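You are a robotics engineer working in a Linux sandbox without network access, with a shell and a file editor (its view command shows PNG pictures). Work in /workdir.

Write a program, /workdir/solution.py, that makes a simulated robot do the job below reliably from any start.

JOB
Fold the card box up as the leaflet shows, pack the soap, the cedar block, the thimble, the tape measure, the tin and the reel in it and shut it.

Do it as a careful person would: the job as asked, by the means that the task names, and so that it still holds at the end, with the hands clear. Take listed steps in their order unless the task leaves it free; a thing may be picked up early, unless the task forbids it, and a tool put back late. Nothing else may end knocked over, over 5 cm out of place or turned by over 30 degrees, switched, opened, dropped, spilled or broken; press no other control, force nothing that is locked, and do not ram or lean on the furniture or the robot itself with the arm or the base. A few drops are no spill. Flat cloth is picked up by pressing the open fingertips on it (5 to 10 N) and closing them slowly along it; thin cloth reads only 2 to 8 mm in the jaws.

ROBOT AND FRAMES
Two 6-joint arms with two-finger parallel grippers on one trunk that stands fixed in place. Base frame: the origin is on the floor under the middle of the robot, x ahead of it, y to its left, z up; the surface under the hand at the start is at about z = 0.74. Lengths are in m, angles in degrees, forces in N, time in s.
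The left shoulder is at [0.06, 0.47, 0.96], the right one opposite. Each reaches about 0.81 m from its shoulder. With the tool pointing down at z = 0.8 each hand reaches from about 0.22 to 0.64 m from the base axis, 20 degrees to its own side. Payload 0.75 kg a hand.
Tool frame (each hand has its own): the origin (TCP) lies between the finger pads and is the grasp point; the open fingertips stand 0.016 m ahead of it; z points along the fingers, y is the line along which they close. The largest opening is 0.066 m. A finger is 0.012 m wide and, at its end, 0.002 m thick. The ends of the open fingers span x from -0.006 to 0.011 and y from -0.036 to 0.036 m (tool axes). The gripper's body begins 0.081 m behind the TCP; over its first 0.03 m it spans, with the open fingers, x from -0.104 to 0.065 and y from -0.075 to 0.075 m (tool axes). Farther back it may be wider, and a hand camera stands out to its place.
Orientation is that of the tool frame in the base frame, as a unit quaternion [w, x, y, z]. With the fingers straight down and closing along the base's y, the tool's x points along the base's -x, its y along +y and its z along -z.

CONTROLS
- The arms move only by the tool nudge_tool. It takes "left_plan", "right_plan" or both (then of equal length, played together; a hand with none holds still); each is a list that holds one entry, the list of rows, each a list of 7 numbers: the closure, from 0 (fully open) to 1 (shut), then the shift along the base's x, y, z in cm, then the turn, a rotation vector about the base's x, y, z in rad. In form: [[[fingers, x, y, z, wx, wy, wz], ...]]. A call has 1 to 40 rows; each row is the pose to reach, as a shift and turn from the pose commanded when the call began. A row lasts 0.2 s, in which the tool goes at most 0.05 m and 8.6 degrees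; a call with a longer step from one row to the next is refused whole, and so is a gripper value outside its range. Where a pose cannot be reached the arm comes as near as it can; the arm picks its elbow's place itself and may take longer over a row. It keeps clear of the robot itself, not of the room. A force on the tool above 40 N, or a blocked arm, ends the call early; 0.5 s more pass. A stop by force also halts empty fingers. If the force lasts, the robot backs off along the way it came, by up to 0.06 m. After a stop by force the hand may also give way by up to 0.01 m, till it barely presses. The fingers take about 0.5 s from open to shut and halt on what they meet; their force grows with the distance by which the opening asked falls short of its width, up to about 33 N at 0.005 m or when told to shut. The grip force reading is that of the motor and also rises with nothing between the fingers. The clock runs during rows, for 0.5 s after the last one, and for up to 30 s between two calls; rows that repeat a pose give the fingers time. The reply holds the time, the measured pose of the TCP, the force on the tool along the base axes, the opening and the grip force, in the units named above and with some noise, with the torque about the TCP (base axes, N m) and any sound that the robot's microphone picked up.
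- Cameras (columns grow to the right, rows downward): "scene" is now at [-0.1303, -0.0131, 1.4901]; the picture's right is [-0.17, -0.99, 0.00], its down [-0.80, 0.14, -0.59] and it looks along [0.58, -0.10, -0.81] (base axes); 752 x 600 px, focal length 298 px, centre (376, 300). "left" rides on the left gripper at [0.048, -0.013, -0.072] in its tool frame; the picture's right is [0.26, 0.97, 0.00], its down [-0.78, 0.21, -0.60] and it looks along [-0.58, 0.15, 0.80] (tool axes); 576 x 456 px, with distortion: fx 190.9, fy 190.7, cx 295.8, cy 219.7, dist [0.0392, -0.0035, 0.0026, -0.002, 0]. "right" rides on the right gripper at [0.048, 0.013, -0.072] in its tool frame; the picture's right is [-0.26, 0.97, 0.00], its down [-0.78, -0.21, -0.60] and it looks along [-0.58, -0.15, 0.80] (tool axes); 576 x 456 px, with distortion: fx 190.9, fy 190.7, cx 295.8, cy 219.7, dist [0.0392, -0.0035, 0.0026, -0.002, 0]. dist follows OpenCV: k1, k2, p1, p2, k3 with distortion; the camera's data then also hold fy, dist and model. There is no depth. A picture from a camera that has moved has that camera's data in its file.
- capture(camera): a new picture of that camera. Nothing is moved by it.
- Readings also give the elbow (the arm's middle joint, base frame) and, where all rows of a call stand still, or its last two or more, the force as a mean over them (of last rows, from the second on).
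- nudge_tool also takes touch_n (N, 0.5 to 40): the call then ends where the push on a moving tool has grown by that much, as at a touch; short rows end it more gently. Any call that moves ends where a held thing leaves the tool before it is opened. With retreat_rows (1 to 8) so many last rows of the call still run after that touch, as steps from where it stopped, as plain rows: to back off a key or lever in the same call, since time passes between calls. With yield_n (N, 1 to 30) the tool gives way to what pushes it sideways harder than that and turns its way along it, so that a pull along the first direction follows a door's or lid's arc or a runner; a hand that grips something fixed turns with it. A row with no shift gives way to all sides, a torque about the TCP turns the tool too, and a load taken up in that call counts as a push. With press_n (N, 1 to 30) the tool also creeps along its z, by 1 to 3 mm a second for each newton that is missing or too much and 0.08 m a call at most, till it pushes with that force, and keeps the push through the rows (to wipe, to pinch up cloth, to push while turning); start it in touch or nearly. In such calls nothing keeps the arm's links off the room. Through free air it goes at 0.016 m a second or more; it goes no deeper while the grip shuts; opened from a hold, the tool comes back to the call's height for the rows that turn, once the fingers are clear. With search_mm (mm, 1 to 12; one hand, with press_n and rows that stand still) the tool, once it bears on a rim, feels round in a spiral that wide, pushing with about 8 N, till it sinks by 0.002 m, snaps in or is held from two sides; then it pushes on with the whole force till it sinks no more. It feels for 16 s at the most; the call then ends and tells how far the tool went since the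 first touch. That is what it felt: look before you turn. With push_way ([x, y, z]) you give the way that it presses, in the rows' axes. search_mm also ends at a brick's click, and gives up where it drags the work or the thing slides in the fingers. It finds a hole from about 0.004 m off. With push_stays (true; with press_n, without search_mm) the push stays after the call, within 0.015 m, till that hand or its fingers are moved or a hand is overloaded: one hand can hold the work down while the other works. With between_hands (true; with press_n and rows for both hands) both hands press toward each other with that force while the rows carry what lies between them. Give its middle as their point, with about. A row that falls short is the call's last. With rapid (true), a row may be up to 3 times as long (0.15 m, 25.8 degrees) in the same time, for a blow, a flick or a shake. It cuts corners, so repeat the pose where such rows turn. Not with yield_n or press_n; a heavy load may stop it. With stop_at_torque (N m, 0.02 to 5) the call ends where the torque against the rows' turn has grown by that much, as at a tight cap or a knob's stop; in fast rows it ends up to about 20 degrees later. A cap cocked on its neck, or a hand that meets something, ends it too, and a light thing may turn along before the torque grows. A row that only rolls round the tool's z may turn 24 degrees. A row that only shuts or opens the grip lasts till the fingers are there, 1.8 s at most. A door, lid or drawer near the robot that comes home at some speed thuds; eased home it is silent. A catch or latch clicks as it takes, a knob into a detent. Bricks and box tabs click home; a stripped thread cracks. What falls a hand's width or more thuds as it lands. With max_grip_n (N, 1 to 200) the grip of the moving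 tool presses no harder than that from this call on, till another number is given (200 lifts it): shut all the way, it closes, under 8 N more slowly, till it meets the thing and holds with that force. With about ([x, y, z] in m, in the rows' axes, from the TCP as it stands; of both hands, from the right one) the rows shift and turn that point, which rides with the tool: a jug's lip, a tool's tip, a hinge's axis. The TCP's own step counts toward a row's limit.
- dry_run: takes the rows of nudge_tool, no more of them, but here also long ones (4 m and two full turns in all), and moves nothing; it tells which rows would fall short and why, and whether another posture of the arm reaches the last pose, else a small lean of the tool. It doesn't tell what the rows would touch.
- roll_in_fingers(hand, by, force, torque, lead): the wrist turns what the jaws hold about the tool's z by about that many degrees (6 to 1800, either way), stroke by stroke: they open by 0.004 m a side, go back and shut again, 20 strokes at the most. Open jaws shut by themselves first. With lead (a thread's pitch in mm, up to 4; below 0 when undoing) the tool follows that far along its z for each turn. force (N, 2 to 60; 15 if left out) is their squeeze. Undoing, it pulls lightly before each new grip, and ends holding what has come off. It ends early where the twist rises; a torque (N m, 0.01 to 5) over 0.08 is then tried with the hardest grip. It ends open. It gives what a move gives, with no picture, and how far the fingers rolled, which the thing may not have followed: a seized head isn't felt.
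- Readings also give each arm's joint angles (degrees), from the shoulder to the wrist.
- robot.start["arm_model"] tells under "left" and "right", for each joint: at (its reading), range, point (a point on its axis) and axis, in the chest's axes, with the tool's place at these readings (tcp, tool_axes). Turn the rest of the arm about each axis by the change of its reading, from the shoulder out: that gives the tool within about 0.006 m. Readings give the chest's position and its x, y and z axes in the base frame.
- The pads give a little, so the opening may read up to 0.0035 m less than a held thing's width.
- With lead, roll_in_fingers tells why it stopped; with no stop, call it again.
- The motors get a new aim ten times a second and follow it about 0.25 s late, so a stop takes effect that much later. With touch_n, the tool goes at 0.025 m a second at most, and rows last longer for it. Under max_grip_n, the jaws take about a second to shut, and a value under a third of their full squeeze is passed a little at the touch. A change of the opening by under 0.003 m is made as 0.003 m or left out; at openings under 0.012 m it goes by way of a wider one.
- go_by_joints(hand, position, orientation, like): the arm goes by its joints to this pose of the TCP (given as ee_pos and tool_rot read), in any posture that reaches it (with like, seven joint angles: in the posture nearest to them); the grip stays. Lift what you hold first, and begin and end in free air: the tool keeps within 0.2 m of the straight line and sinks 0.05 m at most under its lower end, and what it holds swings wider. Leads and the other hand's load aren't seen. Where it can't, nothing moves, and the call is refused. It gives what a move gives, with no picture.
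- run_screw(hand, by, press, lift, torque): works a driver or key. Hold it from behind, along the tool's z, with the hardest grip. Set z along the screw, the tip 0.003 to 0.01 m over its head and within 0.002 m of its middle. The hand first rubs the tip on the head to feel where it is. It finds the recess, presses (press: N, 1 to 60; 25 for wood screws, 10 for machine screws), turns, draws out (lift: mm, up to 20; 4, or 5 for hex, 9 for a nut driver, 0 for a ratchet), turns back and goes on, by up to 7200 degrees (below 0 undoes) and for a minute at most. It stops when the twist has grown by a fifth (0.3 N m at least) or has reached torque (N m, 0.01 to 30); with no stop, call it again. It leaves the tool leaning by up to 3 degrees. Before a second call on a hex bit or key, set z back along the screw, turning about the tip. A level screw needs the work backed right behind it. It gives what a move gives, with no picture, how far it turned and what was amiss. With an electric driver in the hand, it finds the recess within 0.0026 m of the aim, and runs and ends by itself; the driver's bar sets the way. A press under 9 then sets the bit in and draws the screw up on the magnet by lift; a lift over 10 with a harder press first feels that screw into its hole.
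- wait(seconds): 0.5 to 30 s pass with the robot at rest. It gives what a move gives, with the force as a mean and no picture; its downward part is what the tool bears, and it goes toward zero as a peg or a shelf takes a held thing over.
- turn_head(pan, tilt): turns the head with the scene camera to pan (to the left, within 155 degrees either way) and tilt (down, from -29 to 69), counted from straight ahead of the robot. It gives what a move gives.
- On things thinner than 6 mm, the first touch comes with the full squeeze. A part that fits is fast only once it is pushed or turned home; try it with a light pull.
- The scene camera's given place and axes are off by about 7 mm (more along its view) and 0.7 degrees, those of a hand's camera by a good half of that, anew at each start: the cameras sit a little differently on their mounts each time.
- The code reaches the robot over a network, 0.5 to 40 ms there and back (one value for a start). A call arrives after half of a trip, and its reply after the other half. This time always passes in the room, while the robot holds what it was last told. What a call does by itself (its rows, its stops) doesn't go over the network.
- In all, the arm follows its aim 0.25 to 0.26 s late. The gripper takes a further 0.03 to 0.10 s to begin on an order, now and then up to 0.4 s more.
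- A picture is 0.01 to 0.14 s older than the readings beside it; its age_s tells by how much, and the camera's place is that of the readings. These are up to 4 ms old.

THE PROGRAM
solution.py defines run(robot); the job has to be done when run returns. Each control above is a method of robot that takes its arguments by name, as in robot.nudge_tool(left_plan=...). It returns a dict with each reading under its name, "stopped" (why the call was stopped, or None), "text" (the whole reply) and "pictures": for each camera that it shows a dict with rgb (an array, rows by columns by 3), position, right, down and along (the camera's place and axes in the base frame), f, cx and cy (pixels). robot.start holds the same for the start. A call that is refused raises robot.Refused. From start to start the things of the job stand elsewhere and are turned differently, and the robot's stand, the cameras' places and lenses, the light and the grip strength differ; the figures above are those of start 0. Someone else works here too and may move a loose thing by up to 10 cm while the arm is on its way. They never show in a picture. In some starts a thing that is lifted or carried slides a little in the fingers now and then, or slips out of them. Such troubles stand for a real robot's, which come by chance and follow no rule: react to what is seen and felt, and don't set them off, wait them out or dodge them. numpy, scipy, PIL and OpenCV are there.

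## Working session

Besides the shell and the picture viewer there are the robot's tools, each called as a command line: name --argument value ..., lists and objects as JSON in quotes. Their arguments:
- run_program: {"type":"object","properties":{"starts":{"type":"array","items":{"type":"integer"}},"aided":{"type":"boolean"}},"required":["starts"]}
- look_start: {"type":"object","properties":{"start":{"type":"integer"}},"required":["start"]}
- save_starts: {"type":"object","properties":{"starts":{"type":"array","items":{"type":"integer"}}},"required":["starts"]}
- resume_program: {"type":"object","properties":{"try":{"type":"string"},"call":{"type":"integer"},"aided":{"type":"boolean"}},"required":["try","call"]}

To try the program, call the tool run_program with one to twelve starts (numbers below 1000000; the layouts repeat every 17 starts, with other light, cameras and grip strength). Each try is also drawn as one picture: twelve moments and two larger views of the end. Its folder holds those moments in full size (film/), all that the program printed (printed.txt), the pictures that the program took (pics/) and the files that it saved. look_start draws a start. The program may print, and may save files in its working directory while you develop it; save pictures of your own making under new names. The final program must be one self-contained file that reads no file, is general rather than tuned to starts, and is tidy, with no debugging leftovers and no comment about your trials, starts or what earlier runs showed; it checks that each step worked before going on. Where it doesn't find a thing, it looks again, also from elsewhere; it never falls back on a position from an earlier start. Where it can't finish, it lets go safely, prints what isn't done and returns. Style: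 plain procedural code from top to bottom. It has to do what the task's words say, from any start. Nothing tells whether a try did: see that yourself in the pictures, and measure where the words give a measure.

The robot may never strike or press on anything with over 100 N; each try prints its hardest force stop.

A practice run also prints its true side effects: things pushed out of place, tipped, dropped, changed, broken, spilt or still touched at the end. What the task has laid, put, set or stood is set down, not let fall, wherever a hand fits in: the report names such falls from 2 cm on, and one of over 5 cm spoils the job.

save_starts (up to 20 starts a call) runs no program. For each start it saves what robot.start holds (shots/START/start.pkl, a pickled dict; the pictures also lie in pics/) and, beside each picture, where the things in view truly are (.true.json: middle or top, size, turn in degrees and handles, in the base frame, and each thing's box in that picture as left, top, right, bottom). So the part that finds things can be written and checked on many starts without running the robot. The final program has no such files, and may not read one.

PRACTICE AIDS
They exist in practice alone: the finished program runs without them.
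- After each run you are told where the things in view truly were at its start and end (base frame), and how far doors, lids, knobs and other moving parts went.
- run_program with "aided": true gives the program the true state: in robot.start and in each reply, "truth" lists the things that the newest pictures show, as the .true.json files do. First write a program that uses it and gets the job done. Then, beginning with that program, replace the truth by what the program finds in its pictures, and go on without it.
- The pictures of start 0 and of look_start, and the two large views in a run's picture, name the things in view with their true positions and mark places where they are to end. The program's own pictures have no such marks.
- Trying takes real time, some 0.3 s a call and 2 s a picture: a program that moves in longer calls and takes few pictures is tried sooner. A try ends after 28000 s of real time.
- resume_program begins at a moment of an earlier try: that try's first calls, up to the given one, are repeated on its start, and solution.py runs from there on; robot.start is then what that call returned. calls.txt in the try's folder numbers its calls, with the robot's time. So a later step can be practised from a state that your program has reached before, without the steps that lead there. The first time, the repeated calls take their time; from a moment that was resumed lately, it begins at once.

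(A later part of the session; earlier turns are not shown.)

```bash
cd /workdir && cat dev/model.py dev/lookt.py dev/fold.py
```

```text
CARD=0.003
# name: parent, point on the crease, direction in which the flat panel leaves it
CREASES={'front':('floor',(0,-.0815),(0,-1)),'top':('front',(0,-.1295),(0,-1)),'inner':('top',(0,-.1365),(0,-1)),
 'back':('floor',(0,.0815),(0,1)),'lid':('back',(0,.1297),(0,1)),'flap':('lid',(0,.2828),(0,1))}
for n,s in(('near',1),('far',-1)):
    CREASES[n+' side']=('floor',(s*.0965,0),(s,0)); CREASES[n+' wing']=('lid',(s*.0917,.205),(s,0))
    CREASES[n+' front ear']=(n+' side',(s*.12125,-.0785),(0,-1)); CREASES[n+' back ear']=(n+' side',(s*.12125,.0785),(0,1))
def panel(name,A):
    """rotation and shift that take flat coordinates of a panel into the box frame"""
    if name=='floor': return np.eye(3),np.zeros(3)
    parent,p,u=CREASES[name]; R,t=panel(parent,A); p=np.array([*p,CARD/2]); Q=rot(np.radians(A[name])*np.array([u[1],-u[0],0.]))
    return R@Q,t+R@(p-Q@p)
def on(name,p,**k):
    R,t=panel(name,{**S['A'],**k}); return R@np.array(p,float)+t
from scipy.optimize import least_squares
TN={'front':'front wall','top':'wall top','inner':'inner wall','back':'back wall','lid':'lid','flap':'lid flap'}
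def tname(n):
    if n in TN: return TN[n]
    near='right' if S['F']=='left' else 'left'; far='left' if near=='right' else 'right'
    return n.replace('near',near).replace('far',far).replace('wing','lid wing')
def setbox(x,y,yaw):
    v=np.array([-np.sin(yaw),np.cos(yaw),0]); u=np.array([np.cos(yaw),np.sin(yaw),0])*(1 if S['F']=='left' else -1)
    S['box']=(np.array([x,y,TABLE]),np.c_[u,v,[0,0,1]]); S['pose']=np.array([x,y,yaw])
def look(tag='',cams=('scene','left','right')):
    T={}
    for c in cams:
        snap(c,tag); T.update({t['name']:t for t in LOG[-1]['truth']})
    b=S['T']['card box']
    if 'F' not in S:
        S['F'],S['B']=('left','right') if abs(b['yaw'])>90 else('right','left'); S['A']={n:0. for n in CREASES}
    seen=[n for n in CREASES if 'card box '+tname(n) in T]
    for n in T:
        if 'card box ' in n and n[9:] not in [tname(m) for m in CREASES]+['inside']: log('UNKNOWN',n)
    for n in seen: S['A'][n]=T['card box '+tname(n)]['now']
    if 'back' not in seen and 'lid' in seen:
        z=T['card box lid']['pivot'][2]-b['centre'][2]
        if z>.01 and abs(b['tilt'])<1:
            c=np.array(T['card box lid']['centre'])-T['card box lid']['pivot']; S['A']['back']=np.degrees(np.arctan2(c[2],c@V(0,1,0)))-S['A']['lid']; seen.append('back')
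    def res(x):
        setbox(*x); return np.concatenate([(W(0,0,0)[:2]-b['centre'][:2])*2,[.03*(x[2]-np.radians(b['yaw']))]]+[(W(*on(n,[*CREASES[n][1],.0015]))-T['card box '+tname(n)]['pivot'])[:2] for n in seen if n!='back'])
    r=least_squares(res,[*b['centre'][:2],np.radians(b['yaw'])],loss='cauchy',f_scale=.001); setbox(*r.x)
    log(S['n'],tag,'|','; '.join('%s %.0f%s'%(n.replace(' front ear','FE').replace(' back ear','BE').replace('near','n').replace('far','f').replace(' side','S').replace(' wing','W'),a,'' if n in seen else '?') for n,a in S['A'].items() if abs(a)>1.5),'| %.4f %.4f %.1f'%(*r.x[:2],np.degrees(r.x[2])),b['centre'][2],b['tilt'])
UP=np.array([0,0,1.]); X=np.array([1.,0,0]); Y=np.array([0,1.,0]); NONE=np.zeros(3)
BODY=np.array([[x,y,z] for x in(-.104,.065) for y in(-.075,.075) for z in(-.097,-.127)])
def cs(a): a=np.radians(a); return np.cos(a),np.sin(a)
def closure(w): return float(np.clip(1-w/.066,0,1))
def grip(p,z,across,w,cam,f=NONE,finger=1):
    """box-frame pose: the fingertip at p, the other one w further along across"""
    z=unit(z); j=unit(across-z*(across@z)); x=np.cross(j,z); x=x*np.sign(x@cam)
    return W(*(p+finger*j*w/2)),frame(V(*z),V(*x)),closure(w),V(*f)
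def reaches(h,poses):
    for twist in(0,np.pi):
        q=np.array([0,0,0,twist,0,0]); Q=[]
        for p,R,*_ in poses:
            q=ik(h,p-R@TIP,R,q); b=p+BODY@R.T
            if q is None or np.any(q<LIMITS[:,0]+.09) or np.any(q>LIMITS[:,1]-.08) or abs(q[4])<.25 or(Q and np.abs(q-Q[-1]).max()>2): break
            if np.any((b[:,0]<.195)&(b[:,2]<.85)) or b[:,2].min()<TABLE+.004: break
            Q.append(q)
        else:
            S['near']=Q[0]; return True
    return False
def choose(h,options,poses):
    for o in options:
        P=poses(o)
        if reaches(h,[(P[0][0]+.05*UP,P[0][1])]+P): log('   chose',o); return P
    raise ValueError('no way to reach')
def arrive(h,pose,rise=.05,gap=.006):
    p,R,g=pose[:3]
    if here(h)[0][2]<p[2]+rise: leave(h,p[2]+rise-here(h)[0][2])
    jump(h,p+rise*UP,R,near=S.pop('near',np.zeros(6))); move({h:[(p+rise*UP,R,g),(p+gap*UP,)]}); settle(h)
def leave(h,rise=.08):
    move({h:[(S['aim'][h][0]+.008*UP,None,None,NONE),(S['aim'][h][0]+rise*UP,)]})
def park(h):
    leave(h,max(.01,TABLE+.13-here(h)[0][2])); jump(h,np.array([.36,.27*SIDE[h],.97]),frame([0,-.35*SIDE[h],-1],[-.2,SIDE[h],0]))
def hold(h,x,y,press=18,tilts=(40,30,50,20),w=.04):
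    a=Y*(1 if h==S['F'] else -1)
    pose,=choose(h,tilts,lambda t:[grip(np.array([x,y,CARD+.005*cs(t)[1]]),a*cs(t)[1]-UP*cs(t)[0],X,w,-a,-press*UP,0)])
    arrive(h,pose,.09); move({h:[pose]},step=.003); S['press']=press
def wallpose(angle,w,f,lift=0):
    """pose of the hand that holds a side wall; lift tips the blank so that its end far from that hand rises"""
    h,name,y,tilt=S['clamp']; s=np.sign(CREASES[name][1][0]); a=Y*(1 if h==S['F'] else -1)
    R,p=panel(name,{**S['A'],name:angle}); c=np.array([s*.0965,-.18 if h==S['F'] else .3,0])
    Q=rot(np.cross(a,UP)*lift/.5)@rot(np.cross(-s*X,UP)*lift*3)
    return grip(Q@(R@[s*.118,y,CARD/2]+p-c)+c,Q@(a*cs(tilt)[1]-R@X*s*cs(tilt)[0]),Q@R[:,2],w,-a,f,0)
def clamp(h,name,y,tilts=(35,30,40,25,45,20)):
    def poses(tilt):
        S['clamp']=h,name,y,tilt; return [wallpose(S['A'][name],.03,NONE),wallpose(S['A'][name],0,NONE),wallpose(92,0,NONE)]
    P=choose(h,tilts,poses); arrive(h,P[0],.07,0); move({h:P[1:2]},hold=4,max_grip_n=25); status(h,'clamp'); S['rest']=S['A'][name]
def upright(press=10):
    move({S['clamp'][0]:[wallpose(92,0,-press*UP)]},step=.004,turn=3); S['press']=press
def unclamp(h):
    go(h,f=NONE); go(h,g=.55,hold=2); leave(h,.07)
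def both(h,path,**k):
    other='left' if h=='right' else 'right'
    return move({h:path,other:[(None,None,None,-S['press']*UP-.7*p[3]*[1,1,0]) for p in path]},**k)
def pinch(h,name,edge,out,cam,squeeze,press,top=26):
    def pose(roll,w,d,z,f,g):
        c,s=cs(roll); p,R,_,f=grip(edge-out*d+UP*(z+.005*cs(tilt)[1]),(out*s-UP*c)*cs(tilt)[0]-cam*cs(tilt)[1],out*c+UP*s,w,cam,f); return p,R,g,f
    for tilt in(0,3,6,9,12):
        p=pose(-5,.066,.062,.006,-3*UP,0)
        if reaches(h,[p,pose(top,.06,.06,.003,NONE,0)]): break
    else: raise ValueError('no reach for pinch')
    arrive(h,p,gap=.008); move({h:[p,pose(-5,.066,.065,.006,-2*UP,0)]},step=.002)
    d=(W(*edge)-here(h)[0])@V(*out)+.033
    move({h:[pose(-2,.066,d,.003,-press*UP,0)]},step=.002,turn=2)
    go(h,g=1,max_grip_n=squeeze,hold=4); w=S['r'][h+'_grip_width']; move({h:[pose(-4,w,d,.003,-(press+10)*UP,1)]},hold=2); status(h,'sunk'); w=S['r'][h+'_grip_width']; move({h:[pose(0,w,d,.003,-press*UP,1)]},turn=2); ws=[w]
    for a in(0,1,2,3):
        move({h:[pose(r,w,d,.003,-press*UP,1) for r in np.linspace(a,a+1,4)[1:]*top/4]}); ws.append(S['r'][h+'_grip_width']); snap(h)
        ws.append(S['T']['card box '+tname(name)]['now'])
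    log('pinch',tilt,squeeze,press,round(d,4),ws); status(h); call('wait',seconds=4)
    go(h,g=closure(S['r'][h+'_grip_width']+.006),hold=1); leave(h,.05); look('pinched',(h,))
def sweep(h,crease,out,length,start,peak,lean,cam,moment=.2,dwell=14):
    def poses(tilt):
        ct,st=cs(tilt)
        def pose(t,r,f):
            c,s=cs(np.interp(t,[0,40,90],[-18,-18,0])); p=crease+r*(out*cs(t)[0]+UP*cs(t)[1])+UP*(.005*st-.001)
            return grip(p,(out*s-UP*c)*ct+lean*st,-out*c-UP*s,.03,cam,f)
        def push(t):
            return np.interp(t,[0,15,45],[.2,.6,1])*(UP*cs(t)[0]-out*cs(t)[1])*moment/length-np.interp(t,[0,25,60],[7,5,0])*out
        arc=[pose(t,length-np.interp(t,[0,15,50],[.004,.004,.007]),push(t)) for t in np.linspace(0,peak,1+int(peak/4))]
        return [pose(0,length+.006,-1*UP),pose(0,length-.004,-3*out),pose(0,length-.004,-7*out)]+arc+[pose(peak-20,length-.007,push(peak)/3),pose(peak*.5,length-.004,NONE)]
    P=choose(h,range(0,50,5),poses)
    arrive(h,P[0]); both(h,P[:3],step=.003); both(h,P[3:-2]); status(h,'swept')
    if dwell: call('wait',seconds=dwell)
    look('peak',(h,)); both(h,P[-2:]); leave(h,.06)
def ear(h,name,peak=140):
    side,(x,y),(_,v)=CREASES[name]; s=np.sign(x)
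    def poses(tilt):
        def pose(t,f):
            R,p=panel(name,{**S['A'],name:t,side:np.interp(t,[70,peak],[S['A'][side],92])})
            return grip(R@[s*.113,y+v*.04,-.002]+p,-Y*v*cs(tilt)[1]-UP*cs(tilt)[0]-.14*s*X,-s*X,.04,Y*v,R[:,2]*f)
        t0=S['A'][name]
        return [pose(t0-25,0)]+[pose(t,1.5) for t in np.linspace(t0,peak,20)]+[pose(t,0) for t in np.linspace(peak-15,peak-70,4)]
    P=choose(h,(30,35,40,25,45,50,55,20,15),poses)
    arrive(h,P[0],.06); move({h:P[:-4]}); status(h,'ear'); call('wait',seconds=12); look('peak',(h,)); move({h:P[-4:]}); leave(h,.06)
def slide(x,y,yaw):
    F,B=S['F'],S['B']; hold(F,0,-.11,7,(25,15,35,45)); hold(B,0,.17,7,(25,15,35,45)); p0=S['pose'].copy(); d=np.array([x,y,yaw])-p0; d[2]=(d[2]+np.pi)%(2*np.pi)-np.pi
    path={h:[(np.array([*(p0+t*d)[:2],0])+Rz(t*d[2])@(S['aim'][h][0]-[*p0[:2],0]),) for t in np.linspace(.1,1,10)] for h in SIDE}
    for h in SIDE: path[h]=[(p[0],None,None,-7*UP+2*unit(path[h][-1][0]-path[h][0][0])) for p in path[h]]
    move(path,step=.008); leave(F); leave(B)
def drag(h,d):
    p=S['aim'][h][0]; u=unit(d)
    move({h:[(p,None,None,-8*UP),(p+d,None,None,-8*UP+3.5*u),(p+d,None,None,-S['press']*UP)]},step=.008)
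def sides():
    F,B=S['F'],S['B']
    slide(.445,.055,np.pi); look('slid'); hold(B,0,.05,18)
    for name,s in(('near side',1),('far side',-1)):
        if s<0: drag(B,np.array([.38-S['pose'][0],.005,0])); look('dragged')
        for squeeze in(10,8,12):
            pinch(F,name,np.array([s*.145,-.062,0]),s*X,-Y,squeeze,1.3*squeeze+4)
            if S['A'][name]>3: break
        else: raise ValueError('no crack')
        sweep(F,np.array([s*.0965,-.04,.0015]),s*X,.0485,S['A'][name],134,Y,-Y); look(name)
    leave(B)
def ears():
    F,B=S['F'],S['B']
    if S['A']['near back ear']<50:
        park(B); hold(F,0,-.06,14); drag(F,np.array([.428-S['pose'][0],-.02,0])); look()
        for n in('near','far'): ear(B,n+' back ear'); look(n)
    park(F); hold(B,0,.06,18); look()
    for n in('near','far'): ear(F,n+' front ear'); look(n)
def front():
    F,B=S['F'],S['B']; leave(B,.1); look(); clamp(B,'near side',.015); look('clamped')
    def pose(y,z,e,w,fy=0,fz=0,finger=1):
        c,s=cs(e); return grip(np.array([0,y,z]),Y*c-UP*s,Y*s+UP*c,w,X,Y*fy+UP*fz,finger)
    arrive(F,pose(-.23,.003,45,.06),gap=.002)
    move({B:[wallpose(S['rest'],0,UP,.025)]},step=.004); snap('scene'); snap(F); log([S['T']['card box '+n]['handles'] for n in('inner wall',)],S['T']['card box']['tilt'])
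    move({F:[pose(-.165,.003,45,.06)]},step=.008); status(F); snap(F)
    move({B:[wallpose(S['rest'],0,-4*UP)]},step=.004); upright(); look('lowered',(F,))
    both(F,[pose(-.16,.002,45,.03,2,-1),pose(-.138,.003,45,.02,3,-1)],step=.004); status(F); look('under',(F,))
    both(F,[pose(-.14,.007,45,0,1,0)],hold=4,max_grip_n=20); status(F); look('gripped',(F,))
    def up(t):
        e=np.interp(t,[0,40,92],[45,55,92]); c,s=cs(t)
        return pose(-.0815-.048*c-.01*cs(e)[0],.0015+.048*s+.01*cs(e)[1],e,0,5*s,5*c)
    for a in(0,30,60):
        both(F,[up(t) for t in np.linspace(a+4,a+32,8)]); status(F); look('up',(F,))
    call('wait',seconds=10); both(F,[up(t) for t in(80,70)]); go(F,g=.5,f=NONE,hold=3); leave(F,.07); look('front up')
def roll(x=-.04):
    F,B=S['F'],S['B']
    def pose(front,top,inner,r,e,w,push,fy,back=0):
        R,p=panel('inner',{'front':front,'top':top,'inner':inner}); p=R@[x,-.1365-r,-back]+p; c,s=cs(e); f=R[:,2]*push; f[1]=max(f[1],fy)
        if w<.02: w=w+(p[1]+.083)/s
        return grip(p,Y*c-UP*s,-Y*s-UP*c,w,X,f)
    f0,t0=S['A']['front'],S['A']['top']+S['A']['inner']
    P=[pose(f0,t0,0,.02,38,.045,0,0,.016)]+[pose(f,t0,0,.02,38,.045,3,0) for f in np.linspace(f0,90,5)]
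    Q=[pose(90,t,10,.02,np.interp(t,[20,85],[38,60]),.056,8,7) for t in np.linspace(t0,88,10)]
    O=[pose(90,88,12,r,65,.066,6,9) for r in(.028,.038)]
    D=[pose(90,88,i,.038,np.interp(i,[10,70],[65,90]),np.interp(i,[20,50,90],[.012,.002,0]),np.interp(i,[30,80],[7,2]),np.interp(i,[15,50],[7,4])) for i in np.linspace(15,90,16)]
    arrive(F,(P[0][0]-V(0,.04,0),)+P[0][1:],.06)
    for seg in [P,Q[:5],Q[5:],O]+[D[i:i+4] for i in range(0,16,4)]:
        both(F,seg,step=.006,max_grip_n=200); status(F); look('roll',(F,B))
    go(F,g=1,f=NONE,hold=5); status(F); look('squeezed'); mark('squeezed')
    go(F,f=-25*UP,hold=3,max_grip_n=14); status(F); look('down',(F,B))
    go(F,g=.6,f=NONE,hold=2); leave(F); look('done'); unclamp(B); look()
```

```bash
cd /workdir && cat dev/lid.py && echo ------ && sed -n '/^def roll/,$p' runs/043_start7/solution.py | cut -c1-260 && echo ------ && sed -n '/^def run/,$p' runs/047_start7/solution.py | cut -c1-260
```

```text
def carry(x,y,yaw):
    h=S['clamp'][0]; a=S['A'][S['clamp'][1]]; p0=S['pose'].copy(); d=np.array([x,y,yaw])-p0; d[2]=wrap(d[2]); P=[]
    for t in np.linspace(0,1,8):
        setbox(*(p0+t*d)); P.append(wallpose(a,0,.5*UP))
    move({h:P},step=.012); settle(h)
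def lidpose(back,lid,r,e,w,f=NONE,finger=1):
    R,p=panel('lid',{'back':back,'lid':lid}); c,s=cs(e)
    return grip(R@[0,r,0]+p+.002*UP,-Y*c-UP*s,UP*c-Y*s,w,X,f,finger)
def lid_up():
    F,B=S['F'],S['B']; clamp(F,'near side',-.03); carry(.41,.085,np.pi); look('carried')
    arrive(B,lidpose(0,0,.36,45,.06),gap=.002)
    move({F:[wallpose(S['rest'],0,UP,.04)]},step=.004); look('tipped',('scene',B)); log(S['T']['card box lid flap']['handles'])
    move({B:[lidpose(0,0,.303,45,.06)]},step=.008); move({F:[wallpose(S['rest'],0,-12*UP)]},step=.004); S['press']=12
    move({B:[lidpose(t,0,np.interp(t,[0,30],[.303,.28]),45,.06) for t in np.linspace(3,48,16)]}); status(B); look('half',(B,))
    move({B:[lidpose(t,0,.28,45,.06) for t in np.linspace(51,90,14)]+[lidpose(90,t,.28,45,.06) for t in(8,16,24,32)]}); status(B); look('upright',(B,F)); call('wait',seconds=10)
    move({B:[lidpose(90,14,.28,45,.06)]+[lidpose(t,12,.28,45,.06) for t in np.linspace(85,40,8)]+[lidpose(38,10,.36,45,.06)]}); look('lid up')
def wingpose(name,t,lean,r,y,w,cam,off=0,more=0):
    s=np.sign(CREASES[name][1][0]); R,p=panel(name,{**S['A'],name:t,'back':S['A']['back']+more}); z=-R[:,1]*cs(lean)[0]-s*R[:,0]*cs(lean)[1]
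    return grip(R@[s*(.0917+r),y,CARD/2]+p-off*z,z,R[:,2],w,cam*s*R[:,0],NONE,0)
def wing(name,peak=150):
    B=S['B']
    def poses(o):
        cam,lean,more=o; t0=S['A'][name]; pose=lambda t,w=0,off=0,more=more:wingpose(name,t,np.interp(t,[0,110],[lean,32]),.029,.248,w,cam,off,more*min(1,(t-t0)/40))
        return [pose(t0,.04,.05),pose(t0,.04),pose(t0)]+[pose(t) for t in np.linspace(t0,peak,21)]+[pose(t) for t in np.linspace(peak,.62*peak,6)]+[pose(.62*peak,.04,d,0) for d in(0,.06)]
    P=choose(B,[(c,l,m) for m in(15,25,0) for l in(10,20,0) for c in(-1,1)],poses); arrive(B,P[0],.03,0); move({B:P[1:2]}); settle(B); move({B:P[2:3]},hold=3,max_grip_n=200); status(B); look('gripped',(B,))
    for a in(3,10,17):
        move({B:P[a:a+7]}); status(B); look('wing',(B,'scene'))
    call('wait',seconds=12); move({B:P[24:30]}); move({B:P[30:31]},hold=2); move({B:P[31:]}); leave(B,.04); look(name)
def flap(peak=108,final=166):
    B=S['B']
    def poses(o):
        cam,lean,less=o; t0=S['A']['flap']
        def pose(t,w=0,off=0,less=less):
            k=less*np.clip((t-t0-20)/80,0,1); R,p=panel('flap',{**S['A'],'flap':t,'back':S['A']['back']-.6*k,'lid':S['A']['lid']-.4*k}); z=-R[:,1]*cs(lean)[0]-X*cs(lean)[1]
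            return grip(R@[.02,.2828+.014,CARD/2]+p-off*z,z,R[:,2],w,cam*(R[:,1]*cs(lean)[1]-X*cs(lean)[0]),NONE,0)
        return [pose(t0,.04,.04),pose(t0,.04),pose(t0)]+[pose(t) for t in np.linspace(t0,peak,15)]+[pose(t) for t in np.linspace(peak,.6*peak,6)]+[pose(.6*peak,.05,d,0) for d in(0,.05)]
    P=choose(B,[(c,l,m) for m in(35,45,55,25) for l in(20,10,30,0,40,-10,-20) for c in(-1,1)],poses); arrive(B,P[0],.03,0); move({B:P[1:2]}); settle(B); move({B:P[2:3]},hold=3,max_grip_n=200); status(B); look('gripped',(B,))
    for a in(3,8,13):
        move({B:P[a:a+5]}); status(B); look('flap',(B,'scene'))
    call('wait',seconds=12); move({B:P[18:24]}); move({B:P[24:25]},hold=2); move({B:P[25:]}); leave(B,.04); look('flap bent'); mark('flap1')
def flap2(final=166):
    B=S['B']; b0,l0,t0=S['A']['back'],S['A']['lid'],S['A']['flap']
    def poses(lean):
        def pose(back,t,gap=0,off=0,tilt=30):
            R,p=panel('lid',{'back':back,'lid':l0}); u,n=R[:,1],R[:,2]; c,s=cs(min(tilt,(180-t)/2)); a=.03*np.array(cs(t))+.0015*np.array([cs(t)[1],-cs(t)[0]])
            z=(n*s-u*c)*cs(lean)[0]-X*cs(lean)[1]; g=(a[1]+.0015)/c
            return grip(R@[.02,.2828,CARD/2]+p+min(a[0]-g*s,-.008)*u-.0015*n-off*z-n*off*.3,z,u*s+n*c,g+gap,X)
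        P=[pose(b0,t0,.03,d,20) for d in(.07,.02,0)]+[pose(b,t0,.03,0,np.interp(b,[b0,70],[20,45])) for b in np.linspace(b0,70,7)]
        return P+[pose(70,t,0,0,np.interp(t,[70,120],[45,30])) for t in np.linspace(t0,final,15)]+[pose(70,t) for t in np.linspace(final,100,5)]+[pose(b,100,.03) for b in(70,60,50,40)]+[pose(35,100,.03,.06)]
    P=choose(B,(0,10,20,-10),poses); arrive(B,P[0],.1,0); move({B:P[1:10]}); status(B); look('raised',(B,'scene'))
    for a in(10,13,16,19,22):
        move({B:P[a:a+3]}); status(B); look('flap',(B,'scene'))
    call('wait',seconds=12); move({B:P[25:]}); leave(B,.1); look('flap folded')
def wing2(name,final=172):
    B=S['B']; s=np.sign(CREASES[name][1][0]); t0=S['A'][name]
    def poses(o):
        cam,lean,more=o; R,p=panel('lid',{**S['A'],'back':S['A']['back']+more})
        def pose(t,gap=0,off=0):
            c,sn=cs((180-t)/2); b=-s*X*c+R[:,2]*sn; z=-R[:,1]*cs(lean)[0]+b*cs(lean)[1]
            return grip(R@[s*.0917,.24,CARD/2]+p+b*.022*c-off*z,z,s*X*sn+R[:,2]*c,.054*sn+.003*c+gap,cam*b,b*2.5*(gap==0),0)
        return [pose(t0,.024,.07),pose(t0,.024),pose(t0)]+[pose(t) for t in np.linspace(t0,final,15)]+[pose(t) for t in np.linspace(final,100,5)]+[pose(100,.028),pose(100,.028,.07)]
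    P=choose(B,[(c,l,0) for l in(28,25,31,23,35,20,40,12) for c in(-1,1)],poses); arrive(B,P[0],.03,0); move({B:P[1:2]}); settle(B); move({B:P[2:3]},max_grip_n=200); status(B); look('gripped',(B,))
    for a in(3,6,9,12,15):
        move({B:P[a:a+3]}); status(B); look('wing',(B,'scene'))
    call('wait',seconds=12); move({B:P[18:]}); leave(B,.04); look(name)

def shut():
    F,B=S['F'],S['B']; unclamp(F); look(); S['A']['lid']=15
    def brace(o):
        c,s=cs(o[0]); return [grip(np.array([0,y,z]),Y*c-UP*s,-Y*s-UP*c,.01,X*o[1],f) for y,z,f in((-.088,.056,NONE),(-.076,.056,NONE),(-.076,.0495,NONE),(-.076,.0495,-16*UP))]
    P=choose(F,[(e,c) for e in(45,52,38) for c in(1,-1)],brace); arrive(F,P[0],.07,0); move({F:P[1:]},step=.004); status(F); S['press']=16; look('braced')
    def pose(back,lid,r=.135,gap=0,f=0,down=0):
        R,p=panel('lid',{'back':back,'lid':lid}); c,s=cs(np.interp(back+lid,[37,110,180],S['o'][0]))
        return grip(R@[0,.1297+r,-gap-.002]+p,-Y*c-UP*s,X,.04,(UP*c-Y*s)*S['o'][1],R[:,2]*f-UP*down,0)
    b0,l0=S['A']['back'],S['A']['lid']
    def poses(o):
        S['o']=o; return [(pose(b0,l0,gap=.015)[0]+V(0,.08,0),)+pose(b0,l0)[1:],pose(b0,l0,gap=.015)]+[pose(b,l0+8,f=1) for b in np.linspace(b0,84,7)]+[pose(84,l,np.interp(l,[30,85],[.135,.105]),f=1.5) for l in np.linspace(l0+12,86,21)]
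    P=choose(B,[(e,c) for e in((20,40,70),(15,30,60),(25,50,70),(15,20,25)) for c in(1,-1)],poses)
    arrive(B,P[0],.1,0); move({B:P[:9]}); look('back up',(B,F))
    move({B:P[9:24]},step=.008); status(B); look('shut',(B,F,'scene'))
    c,s=cs(40); finger=lambda y,z:grip(np.array([0,y,z]),Y*c-UP*s,-Y*s-UP*c,0,X)
    go(F,f=NONE); move({F:[finger(-.1,.064)]},step=.006,hold=2); look('free',(B,F))
    move({B:[pose(86,78,.11,f=2)]},step=.004); status(B); look('landed',(B,F)); mark('landed')
    move({F:[finger(-.08,.063),finger(-.066,.063)[:3]+(V(0,1.5,0),)]},step=.003); status(F); look('steered',(B,F))
    for l in(81,83):
        move({B:[pose(86,l,.11,f=2)]},step=.003); status(B); status(F); look('in',(B,F))
    move({F:[finger(-.11,.066)]},step=.01)
    mark('in')
    for l,d in((86,0),(92,0),(94,4),(94,9),(94,15)):
        move({B:[pose(86,l,.11,0,1,d)]},step=.004,hold=2); status(B); look('press',(B,F))
        if np.linalg.norm(here(B)[0]-S['aim'][B][0])>.02: raise ValueError('jam')
    mark('pressed'); call('wait',seconds=10); leave(B,.08); look('shut'); leave(F); call('wait',seconds=10); look('end')
------
def roll():
    F,B=S['F'],S['B']
    def pose(front,top,inner,r,e,w,push,pull=0,back=0):
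        R,p=panel('inner',{'front':front,'top':top,'inner':inner}); p=R@[0,-.1365-r,-back]+p; c,s=cs(e); f=R[:,2]*push-R[:,1]*pull
        if w is None: w=max(.004,(p[1]+.083)/s); f[1]=4
        return grip(p,Y*c-UP*s,-Y*s-UP*c,w,X,f)
    f0,t0=S['A']['front'],S['A']['top']+S['A']['inner']
    P=[pose(f0,t0,0,.018,35,.04,0,0,.016)]+[pose(f,t0,0,.018,35,.04,3) for f in np.linspace(f0,90,5)]
    Q=[pose(90,t,0,.018,np.interp(t,[20,85],[38,60]),.045,10) for t in np.linspace(t0,92,10)]
    D=[pose(90,92,i,np.interp(i,[0,88],[.018,.036]),np.interp(i,[0,80],[60,90]),None,10,5) for i in np.linspace(5,88,18)]
    arrive(F,(P[0][0]-V(0,.04,0),)+P[0][1:],.06)
    for seg in [P,Q[:5],Q[5:]]+[D[i:i+3] for i in range(0,18,3)]:
        both(F,seg,step=.006,max_grip_n=25); status(F); look('roll',(F,B))
    go(F,g=1,hold=5); status(F); look('squeezed')
    for f in(10,20):
        go(F,f=-f*UP,hold=3); status(F); look('down',(F,B))
    go(F,g=.6,f=NONE,hold=2); leave(F); look('done'); unclamp(B); look()
def run(robot):
    begin(robot); S['dq']=DQ7; S['n']=199
    try:
        for h in SIDE: jump(h,*here(h))
        look('start'); S['A']['near side']=72; mark('ears'); front(); mark('front'); roll(); mark('rolled')
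    except Exception as e:
        import traceback; log('ERR',traceback.format_exc()[-400:])
    end()
------
def run(robot):
    begin(robot); S['dq']=DQ7; S['n']=276
    try:
        look('start'); F,B=S['F'],S['B']; sync(F,1,-5*UP); sync(B,1,-5*UP); status(F); status(B); S['press']=5; ang('',F)
        p=S['aim'][F][0].copy()
        for z in(.026,.02,.014):
            p[2]=TABLE+z; go(F,p,f=-18*UP,hold=3,max_grip_n=12); status(F); ang('down',F)
        go(F,f=-8*UP,hold=3,max_grip_n=200); status(F); ang('hard',F); mark('hard')
        go(F,f=-25*UP,hold=3,max_grip_n=12); status(F); ang('down',F)
        go(F,g=.8,f=NONE,hold=6); status(F); ang('open',F)
        go(F,g=0,hold=4); leave(F); look('done')
    except Exception as e:
        import traceback; log('ERR',traceback.format_exc()[-400:])
    end()
```

```bash
cd /workdir && cat dev/cal1.py dev/fing2.py dev/cal2.py dev/mock.py dev/pv.py dev/l.sh dev/rs.py dev/mk.sh; ls runs | tail -5; ls shots/0 shots/0/pics
```

```text
import pickle, numpy as np, cv2, sys
from scipy.spatial.transform import Rotation as Rot
from scipy.optimize import least_squares
from scipy.ndimage import map_coordinates, gaussian_filter1d
np.set_printoptions(precision=2,suppress=True,linewidth=170)
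HALF=[(0,-.1835),(.035,-.1835),(.036,-.186),(.069,-.186),(.070,-.1835),(.090,-.1835),(.0935,-.1365),(.0965,-.1295),(.0965,-.0815),(.0995,-.0785),(.0995,-.1365),(.130,-.1365),(.1415,-.120),(.143,-.0785),(.145,-.0785),(.145,.0785),(.143,.0785),(.142,.116),(.131,.1325),(.0995,.1325),(.0995,.0785),(.0965,.0815),(.0965,.1297),(.0917,.133),(.110,.146),(.124,.163),(.1317,.178),(.1317,.258),(.0917,.275),(.0917,.2828),(.086,.2828),(.075,.322),(0,.322)]
def outline(half=HALF,ds=0.003):
    poly=np.array(half+[(-x,y) for x,y in half[-2:0:-1]])
    polys=[poly]+[np.array([(s*.0525-.0185,-.0770),(s*.0525-.0185,-.0720),(s*.0525+.0185,-.0720),(s*.0525+.0185,-.0770)]) for s in(1,-1)]
    P=[];N=[]
    for poly in polys:
      for a,b in zip(poly,np.roll(poly,-1,0)):
        L=np.linalg.norm(b-a); n=int(L/ds)
        if L<0.006: continue
        for t in (np.arange(n)+.5)/n: P.append(a+t*(b-a)); N.append([(b-a)[1]/L,-(b-a)[0]/L])
    return np.array(P),np.array(N),polys
def project(p,P,pos,R):
    c=(P-pos)@R; z=np.maximum(c[...,2],1e-3); x=c[...,0]/z; y=c[...,1]/z
    if 'dist' in p:
        k1,k2,p1,p2,k3=p['dist']; r2=np.minimum(x*x+y*y,5); f=1+k1*r2+k2*r2*r2
        x,y=x*f+2*p1*x*y+p2*(r2+2*x*x),y*f+p1*(r2+2*y*y)+2*p2*x*y
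    return np.stack([p['cx']+p['f']*x-.5,p['cy']+p.get('fy',p['f'])*y-.5],-1),c[...,2]
def fit(p,c,yaw,x0=np.zeros(6),half=HALF,ranges=(30,20,12,8,5,3,3)):
    P2,N2,_=outline(half); B=Rot.from_euler('z',yaw).as_matrix()
    P=np.c_[P2,0*P2[:,0]]@B.T+[c[0],c[1],0.743]; N=np.c_[N2,0*P2[:,0]]@B.T
    R0=np.c_[p['right'],p['down'],p['along']]; R0=Rot.from_matrix(R0).as_matrix(); p0=p['position']
    im=cv2.GaussianBlur(p['rgb'].astype(np.float32),(0,0),0.8)
    feat=np.log(im[...,0]+10)*2-np.log(im[...,1]+10)*1.5
    dark=cv2.erode(cv2.morphologyEx((im.sum(-1)>110).astype(np.uint8),cv2.MORPH_CLOSE,np.ones((7,7))),np.ones((7,7))).astype(np.float32)
    x=x0.copy()
    cam=lambda x:(p0+x[:3],Rot.from_rotvec(x[3:]).as_matrix()@R0)
    for rg in ranges:
        uv,z=project(p,P,*cam(x)); uv2,_=project(p,P+N*0.001,*cam(x)); uv3,_=project(p,P+np.cross([0,0,1],N)*0.001,*cam(x))
        t=uv3-uv; t/=np.linalg.norm(t,axis=1)[:,None]+1e-9; n=np.c_[t[:,1],-t[:,0]]; n*=np.sign(((uv2-uv)*n).sum(1))[:,None]
        s=np.arange(-rg,rg+.1,.25); q=uv[:,None]+s[None,:,None]*n[:,None]
        v=map_coordinates(feat,[q[...,1],q[...,0]],order=1,mode='nearest'); ok=map_coordinates(dark,[q[...,1],q[...,0]],order=0)
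        g=-gaussian_filter1d(v,3,axis=1,order=1)*4*ok; j=(g*(1-.4*np.abs(s)/rg)).argmax(1); gm=g[np.arange(len(j)),j]
        m=(gm>0.03)&(z>0.02)&(ok[:,len(s)//2]>0)&(j>0)&(j<len(s)-1); tg=uv+s[j][:,None]*n
        w=np.clip(0.15/z[m],0,1)**0*1.0
        f=lambda x:np.r_[((project(p,P[m],*cam(x))[0]-tg[m])*n[m]).sum(1),x[:3]/0.01,x[3:]/0.06]
        r=least_squares(f,x,loss='cauchy',f_scale=max(rg/5,.7),x_scale=[.01]*3+[.05]*3); x=r.x
    return x,np.median(np.abs(r.fun)),m.sum(),cam(x)
if __name__=='__main__':
    L=pickle.load(open(sys.argv[1]+'/log.pkl','rb')); b=[t for t in L[0]['truth'] if t['name']=='card box'][0]
    out=[];res=[];x=np.zeros(6)
    for e in L:
        p=e['pic']; h=e['cam']
        best=None
        for x0 in [np.zeros(6),x]:
            r=fit(p,b['centre'],np.radians(b['yaw']),x0)
            if best is None or r[1]/r[2]<best[1]/best[2]: best=r
        x,med,n,(pos,R)=best
        if h!='scene':
            q=e['r'][h+'_tool_rot']; T=Rot.from_quat(q[1:]+q[:1]).as_matrix(); tcp=np.array(e['r'][h+'_ee_pos'])
            dt=pos+Rot.from_rotvec(x[3:]).apply(tcp-p['position'])-tcp
            print(h,np.round(e['r'][h+'_joint angles']),'dTCP',dt*1000,'rot',np.degrees(x[3:]),'tool',np.degrees(T.T@x[3:]),'%.2f %d'%(med,n))
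        else: print(h,x[:3]*1000,np.degrees(x[3:]),med,n)
        res.append((pos,R,med,n))
        r_=0.0004;X,Y=np.meshgrid(np.arange(-0.16,0.16,r_),np.arange(-0.2,0.34,r_),indexing='ij'); y=np.radians(b['yaw'])
        P=np.stack([b['centre'][0]+X*np.cos(y)-Y*np.sin(y),b['centre'][1]+X*np.sin(y)+Y*np.cos(y),0*X+0.743],-1)
        uv,z=project(p,P,pos,R); uv=uv.astype(np.float32); im=cv2.remap(p['rgb'],uv[...,0],uv[...,1],cv2.INTER_CUBIC).astype(np.float32)
        w=cv2.erode(cv2.morphologyEx(((im.sum(-1)>110)&(z>.02)).astype(np.uint8),cv2.MORPH_CLOSE,np.ones((15,15))),np.ones((15,15)))*(pos[2]-.743)**2/np.linalg.norm(P-pos,axis=-1)**6*(med<0.6)
        out.append((im,w))
    m=sum(i*w[...,None] for i,w in out)/(sum(w for i,w in out)[...,None]+1e-9)
    m=np.clip(255*(np.clip(m,0,255)/200)**.8,0,255).astype(np.uint8).copy()
    for poly in outline()[2]:
        for a in poly: cv2.circle(m,(int((a[1]+.2)/r_),int((a[0]+.16)/r_)),2,(255,0,0),-1)
    cv2.imwrite('dev/v.png',m[...,::-1]); pickle.dump(res,open(sys.argv[1]+'/fit.pkl','wb'))
import sys; sys.path.insert(0,'dev')
from cal1 import *
np.set_printoptions(precision=4)
def segs(m,w):
    # m: xa, xb, slope of -x edge (dx,dy per -z), slope of the outer +x edge (dx,dy), tip thickness, half gap
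    out=[]
    for s in(1,-1):
        y=s*(w/2+m[7]); a=np.array([m[0],y,.016]); b=np.array([m[1],y,.016]); c=b+[0,s*m[6],0]
        da=np.array([m[2],s*m[3],-1]); dc=np.array([m[4],s*m[5],-1]); inside=np.array([.003,y+s*.004,0.0])
        out+=[(a+.15*(b-a),a+.85*(b-a),inside,8),(a+da*.002,a+da*.05,inside,20),(c+dc*.002,c+dc*.03,inside,14)]
    P=np.vstack([np.linspace(a,b,n) for a,b,i,n in out]); D=np.vstack([np.tile((b-a)/np.linalg.norm(b-a),(n,1)) for a,b,i,n in out]); I=np.vstack([np.tile(i,(n,1)) for a,b,i,n in out])
    return P,D,I
def nominal(r,p,h):
    q=r[h+'_tool_rot']; T=Rot.from_quat(q[1:]+q[:1]).as_matrix()
    return T.T@(p['position']-r[h+'_ee_pos']),T.T@Rot.from_matrix(np.c_[p['right'],p['down'],p['along']]).as_matrix()
def find(p,m,w,cam,rg):
    P,D,I=segs(m,w); uv,_=project(p,P,*cam); t=project(p,P+D*.001,*cam)[0]-uv; t/=np.linalg.norm(t,axis=1)[:,None]; n=np.c_[t[:,1],-t[:,0]]
    n*=np.sign(((uv-project(p,I,*cam)[0])*n).sum(1))[:,None]
    f=cv2.GaussianBlur(p['rgb'].astype(np.float32).mean(-1),(0,0),.8)
    s=np.arange(-rg,rg+.01,.1); q=uv[:,None]+s[None,:,None]*n[:,None]
    g=gaussian_filter1d(map_coordinates(f,[q[...,1],q[...,0]],order=1),8,axis=1,order=1)*10; j=g.argmax(1)
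    return uv+s[j][:,None]*n,n,(g.max(1)>5)&(j>0)&(j<len(s)-1)
D=[]
for i in range(17):
    s=pickle.load(open(f'shots/{i}/start.pkl','rb'))
    for h in('left','right'): D.append((s['pictures'][h],s[h+'_grip_width'],*nominal(s,s['pictures'][h],h),h))
L=pickle.load(open('runs/005_start7/log.pkl','rb'))
for h in('left','right'):
    print(h,np.mean([d[2] for d in D if d[4]==h],0),np.std([d[2] for d in D if d[4]==h],0),np.degrees(Rot.from_matrix([d[3] for d in D if d[4]==h]).mean().as_rotvec()),Rot.from_matrix([d[3] for d in D if d[4]==h]).mean().as_rotvec())
print([(d[0]['f'],d[0]['cx'],d[0]['cy']) for d in D[:8]])
m=np.array([-.003,.008,-.2,.06,.3,.42,.001,0]); X=np.zeros((len(D),6))
cam=lambda d,x:(d[2]+x[:3],Rot.from_rotvec(x[3:]).as_matrix()@d[3])
for rg in(30,20,12,8,5,4,3,3,2):
    O=[]
    for k,d in enumerate(D):
        tg,n,ok=find(d[0],m,d[1],cam(d,X[k]),rg); O.append((tg,n,ok))
        X[k]=least_squares(lambda x:np.r_[(((project(d[0],segs(m,d[1])[0],*cam(d,x))[0]-tg)*n).sum(1))[ok],x[:3]/.004*.7,x[3:]/.005*.7],X[k],loss='soft_l1',f_scale=max(.4,rg/6),x_scale=.005).x
    if rg<=12:
        def f(v):
            m=v[:8]; X=v[8:].reshape(-1,6)
            return np.concatenate([(((project(d[0],segs(m,d[1])[0],*cam(d,x))[0]-tg)*n).sum(1))[ok] for d,x,(tg,n,ok) in zip(D,X,O)]+[(X/[.004,.004,.004,.005,.005,.005]).ravel()*.7,[m[7]/.0001]])
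        r=least_squares(f,np.r_[m,X.ravel()],loss='soft_l1',f_scale=.5,x_scale='jac',max_nfev=6); m=r.x[:8]; X=r.x[8:].reshape(-1,6)
        print(rg,m,np.sqrt(np.mean(r.fun**2)),np.median(abs(r.fun)))
print(X[::2].mean(0),X[1::2].mean(0),X.std(0)); print(X[14],X[15]); print([o[2].sum() for o in O])
import sys; sys.path.insert(0,'dev')
exec(open('dev/lib0.py').read()); exec(open('dev/kinlib.py').read())
from scipy.optimize import least_squares
np.set_printoptions(precision=2)
L=pickle.load(open('runs/004_start7/log.pkl','rb')); F=pickle.load(open('runs/004_start7/fit.pkl','rb'))
M={'left':np.array([-0.0085,0.0018,0.0029,-0.0072,-0.0035,0.0032]),'right':np.array([0.0052,-0.0033,-0.0024,0.0018,0.0003,-0.0053])}
for h in SIDE:
    D=[]
    for e,f in zip(L,F):
        if e['cam']!=h or f[2]>.5: continue
        p=e['pic']; t=np.array(e['r'][h+'_ee_pos']); T=mat(e['r'][h+'_tool_rot'])
        c=T.T@(p['position']-t)+M[h][:3]; C=rot(M[h][3:])@T.T@Rot.from_matrix(np.c_[p['right'],p['down'],p['along']]).as_matrix()
        Rt=f[1]@C.T; pt=f[0]-Rt@c; q=joints(h,e['r']); D.append((q,pt-t,rvec(Rt@T.T),T))
        print(h,np.round(np.degrees(q)),(pt-t)*1000,np.degrees(rvec(Rt@T.T)),'tool',np.degrees(T.T@rvec(Rt@T.T)))
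    def res(x):
        o=[]
        for q,dp,dr,T in D:
            p0,R0=fk(h,q); p,R=fk(h,q+x[:6]); 
            o.append(np.r_[(p-p0+x[6:9]+R0@x[9:12]-dp)*1000,np.degrees(rvec(R@R0.T)+R0@x[12:15]-dr)*2])
        return np.r_[np.ravel(o),x[:6]/.05,x[6:9]/.001,x[9:12]/.001,x[12:]/.005]
    r=least_squares(res,np.zeros(15)); print(np.degrees(r.x[:6]),r.x[6:12]*1000,np.degrees(r.x[12:])); print(r.fun[:-15].reshape(-1,6).T)
# offline reach check: exec after the libs
class Mock:
    def __init__(s):
        s.q={h:np.radians([45,8,85,0,88,45])*[SIDE[h]*SIDE[h],1,1,1,1,1] for h in SIDE}; s.g={h:0. for h in SIDE}; s.start=s.reply()
    def reply(s):
        r=dict(clock=0,text='',stopped=None)
        for h in SIDE:
            q=s.q[h]+sag(h,s.q[h]); p,R=fk(h,q); r.update({h+'_ee_pos':p,h+'_tool_rot':quat(R),h+'_joint angles':np.degrees(np.insert(q,2,0)),h+'_force':[0,0,0],h+'_grip_width':.066*(1-s.g[h])})
        return r
    def go_by_joints(s,hand,position,orientation,like): s.q[hand]=np.radians(np.delete(like,2)); return s.reply()
    def nudge_tool(s,**k):
        for h in SIDE:
            if h+'_plan' in k:
                p,R=fk(h,s.q[h]); last=np.zeros(7)
                for w in np.array(k[h+'_plan'][0]):
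                    if np.linalg.norm(w[1:4]-last[1:4])>5 or np.linalg.norm(rvec(rot(w[4:])@rot(last[4:]).T))>.15: print('ROW TOO LONG',h,w-last)
                    last=w; s.q[h]=ik(h,p+w[1:4]/100,rot(w[4:])@R,s.q[h]); s.g[h]=w[0]; s.worst(h)
        return s.reply()
    def worst(s,h):
        q=s.q[h]; p,R=fk(h,q); b=p+R@TIP+BODY@R.T
        m=[n for n,c in(('sing',abs(q[4])<.2),('table',b[:,2].min()<TABLE+.003),('plat',np.any((b[:,0]<.19)&(b[:,2]<.845)))) if c]
        if m and m!=S.get('m'): print('WARN',S['n'],h,m,np.round(np.degrees(q)))
        S['m']=m
    def wait(s,seconds): return s.reply()
    def capture(s,camera): return dict(text='',pictures={camera:None})
def why(h,poses):
    q=np.zeros(6); out=[]
    for p,R,*_ in poses:
        q=ik(h,p-R@TIP,R,q); b=p+BODY@R.T
        if q is None: return 'far'
        out.append([*np.degrees(q),1000*(b[:,2].min()-TABLE),1000*np.where(b[:,2]<.85,b[:,0]-.195,.999).min()])
    return np.round(np.min(out,0)),np.round(np.max(out,0))
def choose(h,options,poses):
    for o in options:
        P=poses(o)
        if reaches(h,[(P[0][0]+.05*UP,P[0][1])]+P): print('   chose',o); return P
    for o in options: print(o,why(h,poses(o)))
    raise ValueError('no way to reach')
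def look(*a,**k): pass
def log(*a): pass
def settle(*a,**k): pass
def setup(x,y,yaw=180,**A):
    begin(Mock()); S['dq']=DQ7; S['F'],S['B']='left','right'; S['A']={n:0. for n in CREASES}; S['A'].update({k.replace('_',' '):v for k,v in A.items()}); setbox(x,y,np.radians(yaw))
    S['T']={'card box '+tname(n):{'now':0} for n in CREASES}; S['press']=15
    for h in SIDE: jump(h,np.array([.36,.27*SIDE[h],.97]),frame([0,-.35*SIDE[h],-1],[-.2,SIDE[h],0]))
import sys,glob,pickle,numpy as np
from PIL import Image, ImageDraw
# pv.py run cols scale n1 n2 ... (call numbers) [c=l,t,r,b]
run=sys.argv[1]; run=sorted(glob.glob('/workdir/runs/*'))[-1] if run=='-' else glob.glob(f'/workdir/runs/{run}*')[0]
L=pickle.load(open(run+'/log.pkl','rb')); cols=int(sys.argv[2]); sc=float(sys.argv[3])
crop=[tuple(map(int,a[2:].split(','))) for a in sys.argv[4:] if a[:2]=='c=']
ns=[int(a) for a in sys.argv[4:] if a[:2]!='c=']; E=[min(L,key=lambda e:abs(e['n']-n)) for n in ns]
w,h=int(576*sc),int(456*sc); W=Image.new('RGB',(w*cols,h*((len(E)+cols-1)//cols)))
for j,e in enumerate(E):
    im=Image.fromarray(e['pic']['rgb'])
    if e['cam']=='scene': im=im.crop(crop[0] if crop else (210,190,450,380))
    im=im.resize((w,h),Image.LANCZOS).point(lambda v:255*(v/255)**0.75); ImageDraw.Draw(im).text((3,3),f"{e['n']} {e['cam']} {e['tag']}",fill=(255,255,0)); W.paste(im,(w*(j%cols),h*(j//cols)))
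W.save('/workdir/dev/v.png')
#!/bin/bash
cat $(ls -d /workdir/runs/* | tail -1)/log.txt | cut -c1-200
import sys,glob,pickle,base64
run=glob.glob(f'/workdir/runs/{sys.argv[1]}*')[0]; b=pickle.load(open(run+'/marks.pkl','rb'))[sys.argv[2]]
open('/workdir/dev/st.py','w').write('STATE=%r\n'%base64.b64encode(b)); print(run.split('/')[-1],pickle.loads(b)['n'])
#!/bin/bash
# mk.sh libs... : concatenates into solution.py
cd /workdir/dev; cat "$@" > ../solution.py
064_start7
065_start7
066_start7
067_start7
068_start7
shots/0:
pics
start.pkl

shots/0/pics:
000_left.json
000_left.png
000_left.true.json
000_right.json
000_right.png
000_right.true.json
000_scene.json
000_scene.png
000_scene.true.json
```

```bash
cd /workdir && python3 -c "
import pickle,numpy as np
from PIL import Image
W=Image.new('RGB',(500*4,400*5))
for i in range(17):
    s=pickle.load(open(f'shots/{i}/start.pkl','rb'))
    im=Image.fromarray(s['pictures']['scene']['rgb'])
    W.paste(im.crop((126,100,626,500)),(500*(i%4),400*(i//4)))
W.save('dev/v.png')
"; python3 -c "
import json
for t in json.load(open('/workdir/shots/0/pics/000_scene.true.json')): print(t)
" | cut -c1-330
```

```text
time_s
things
```

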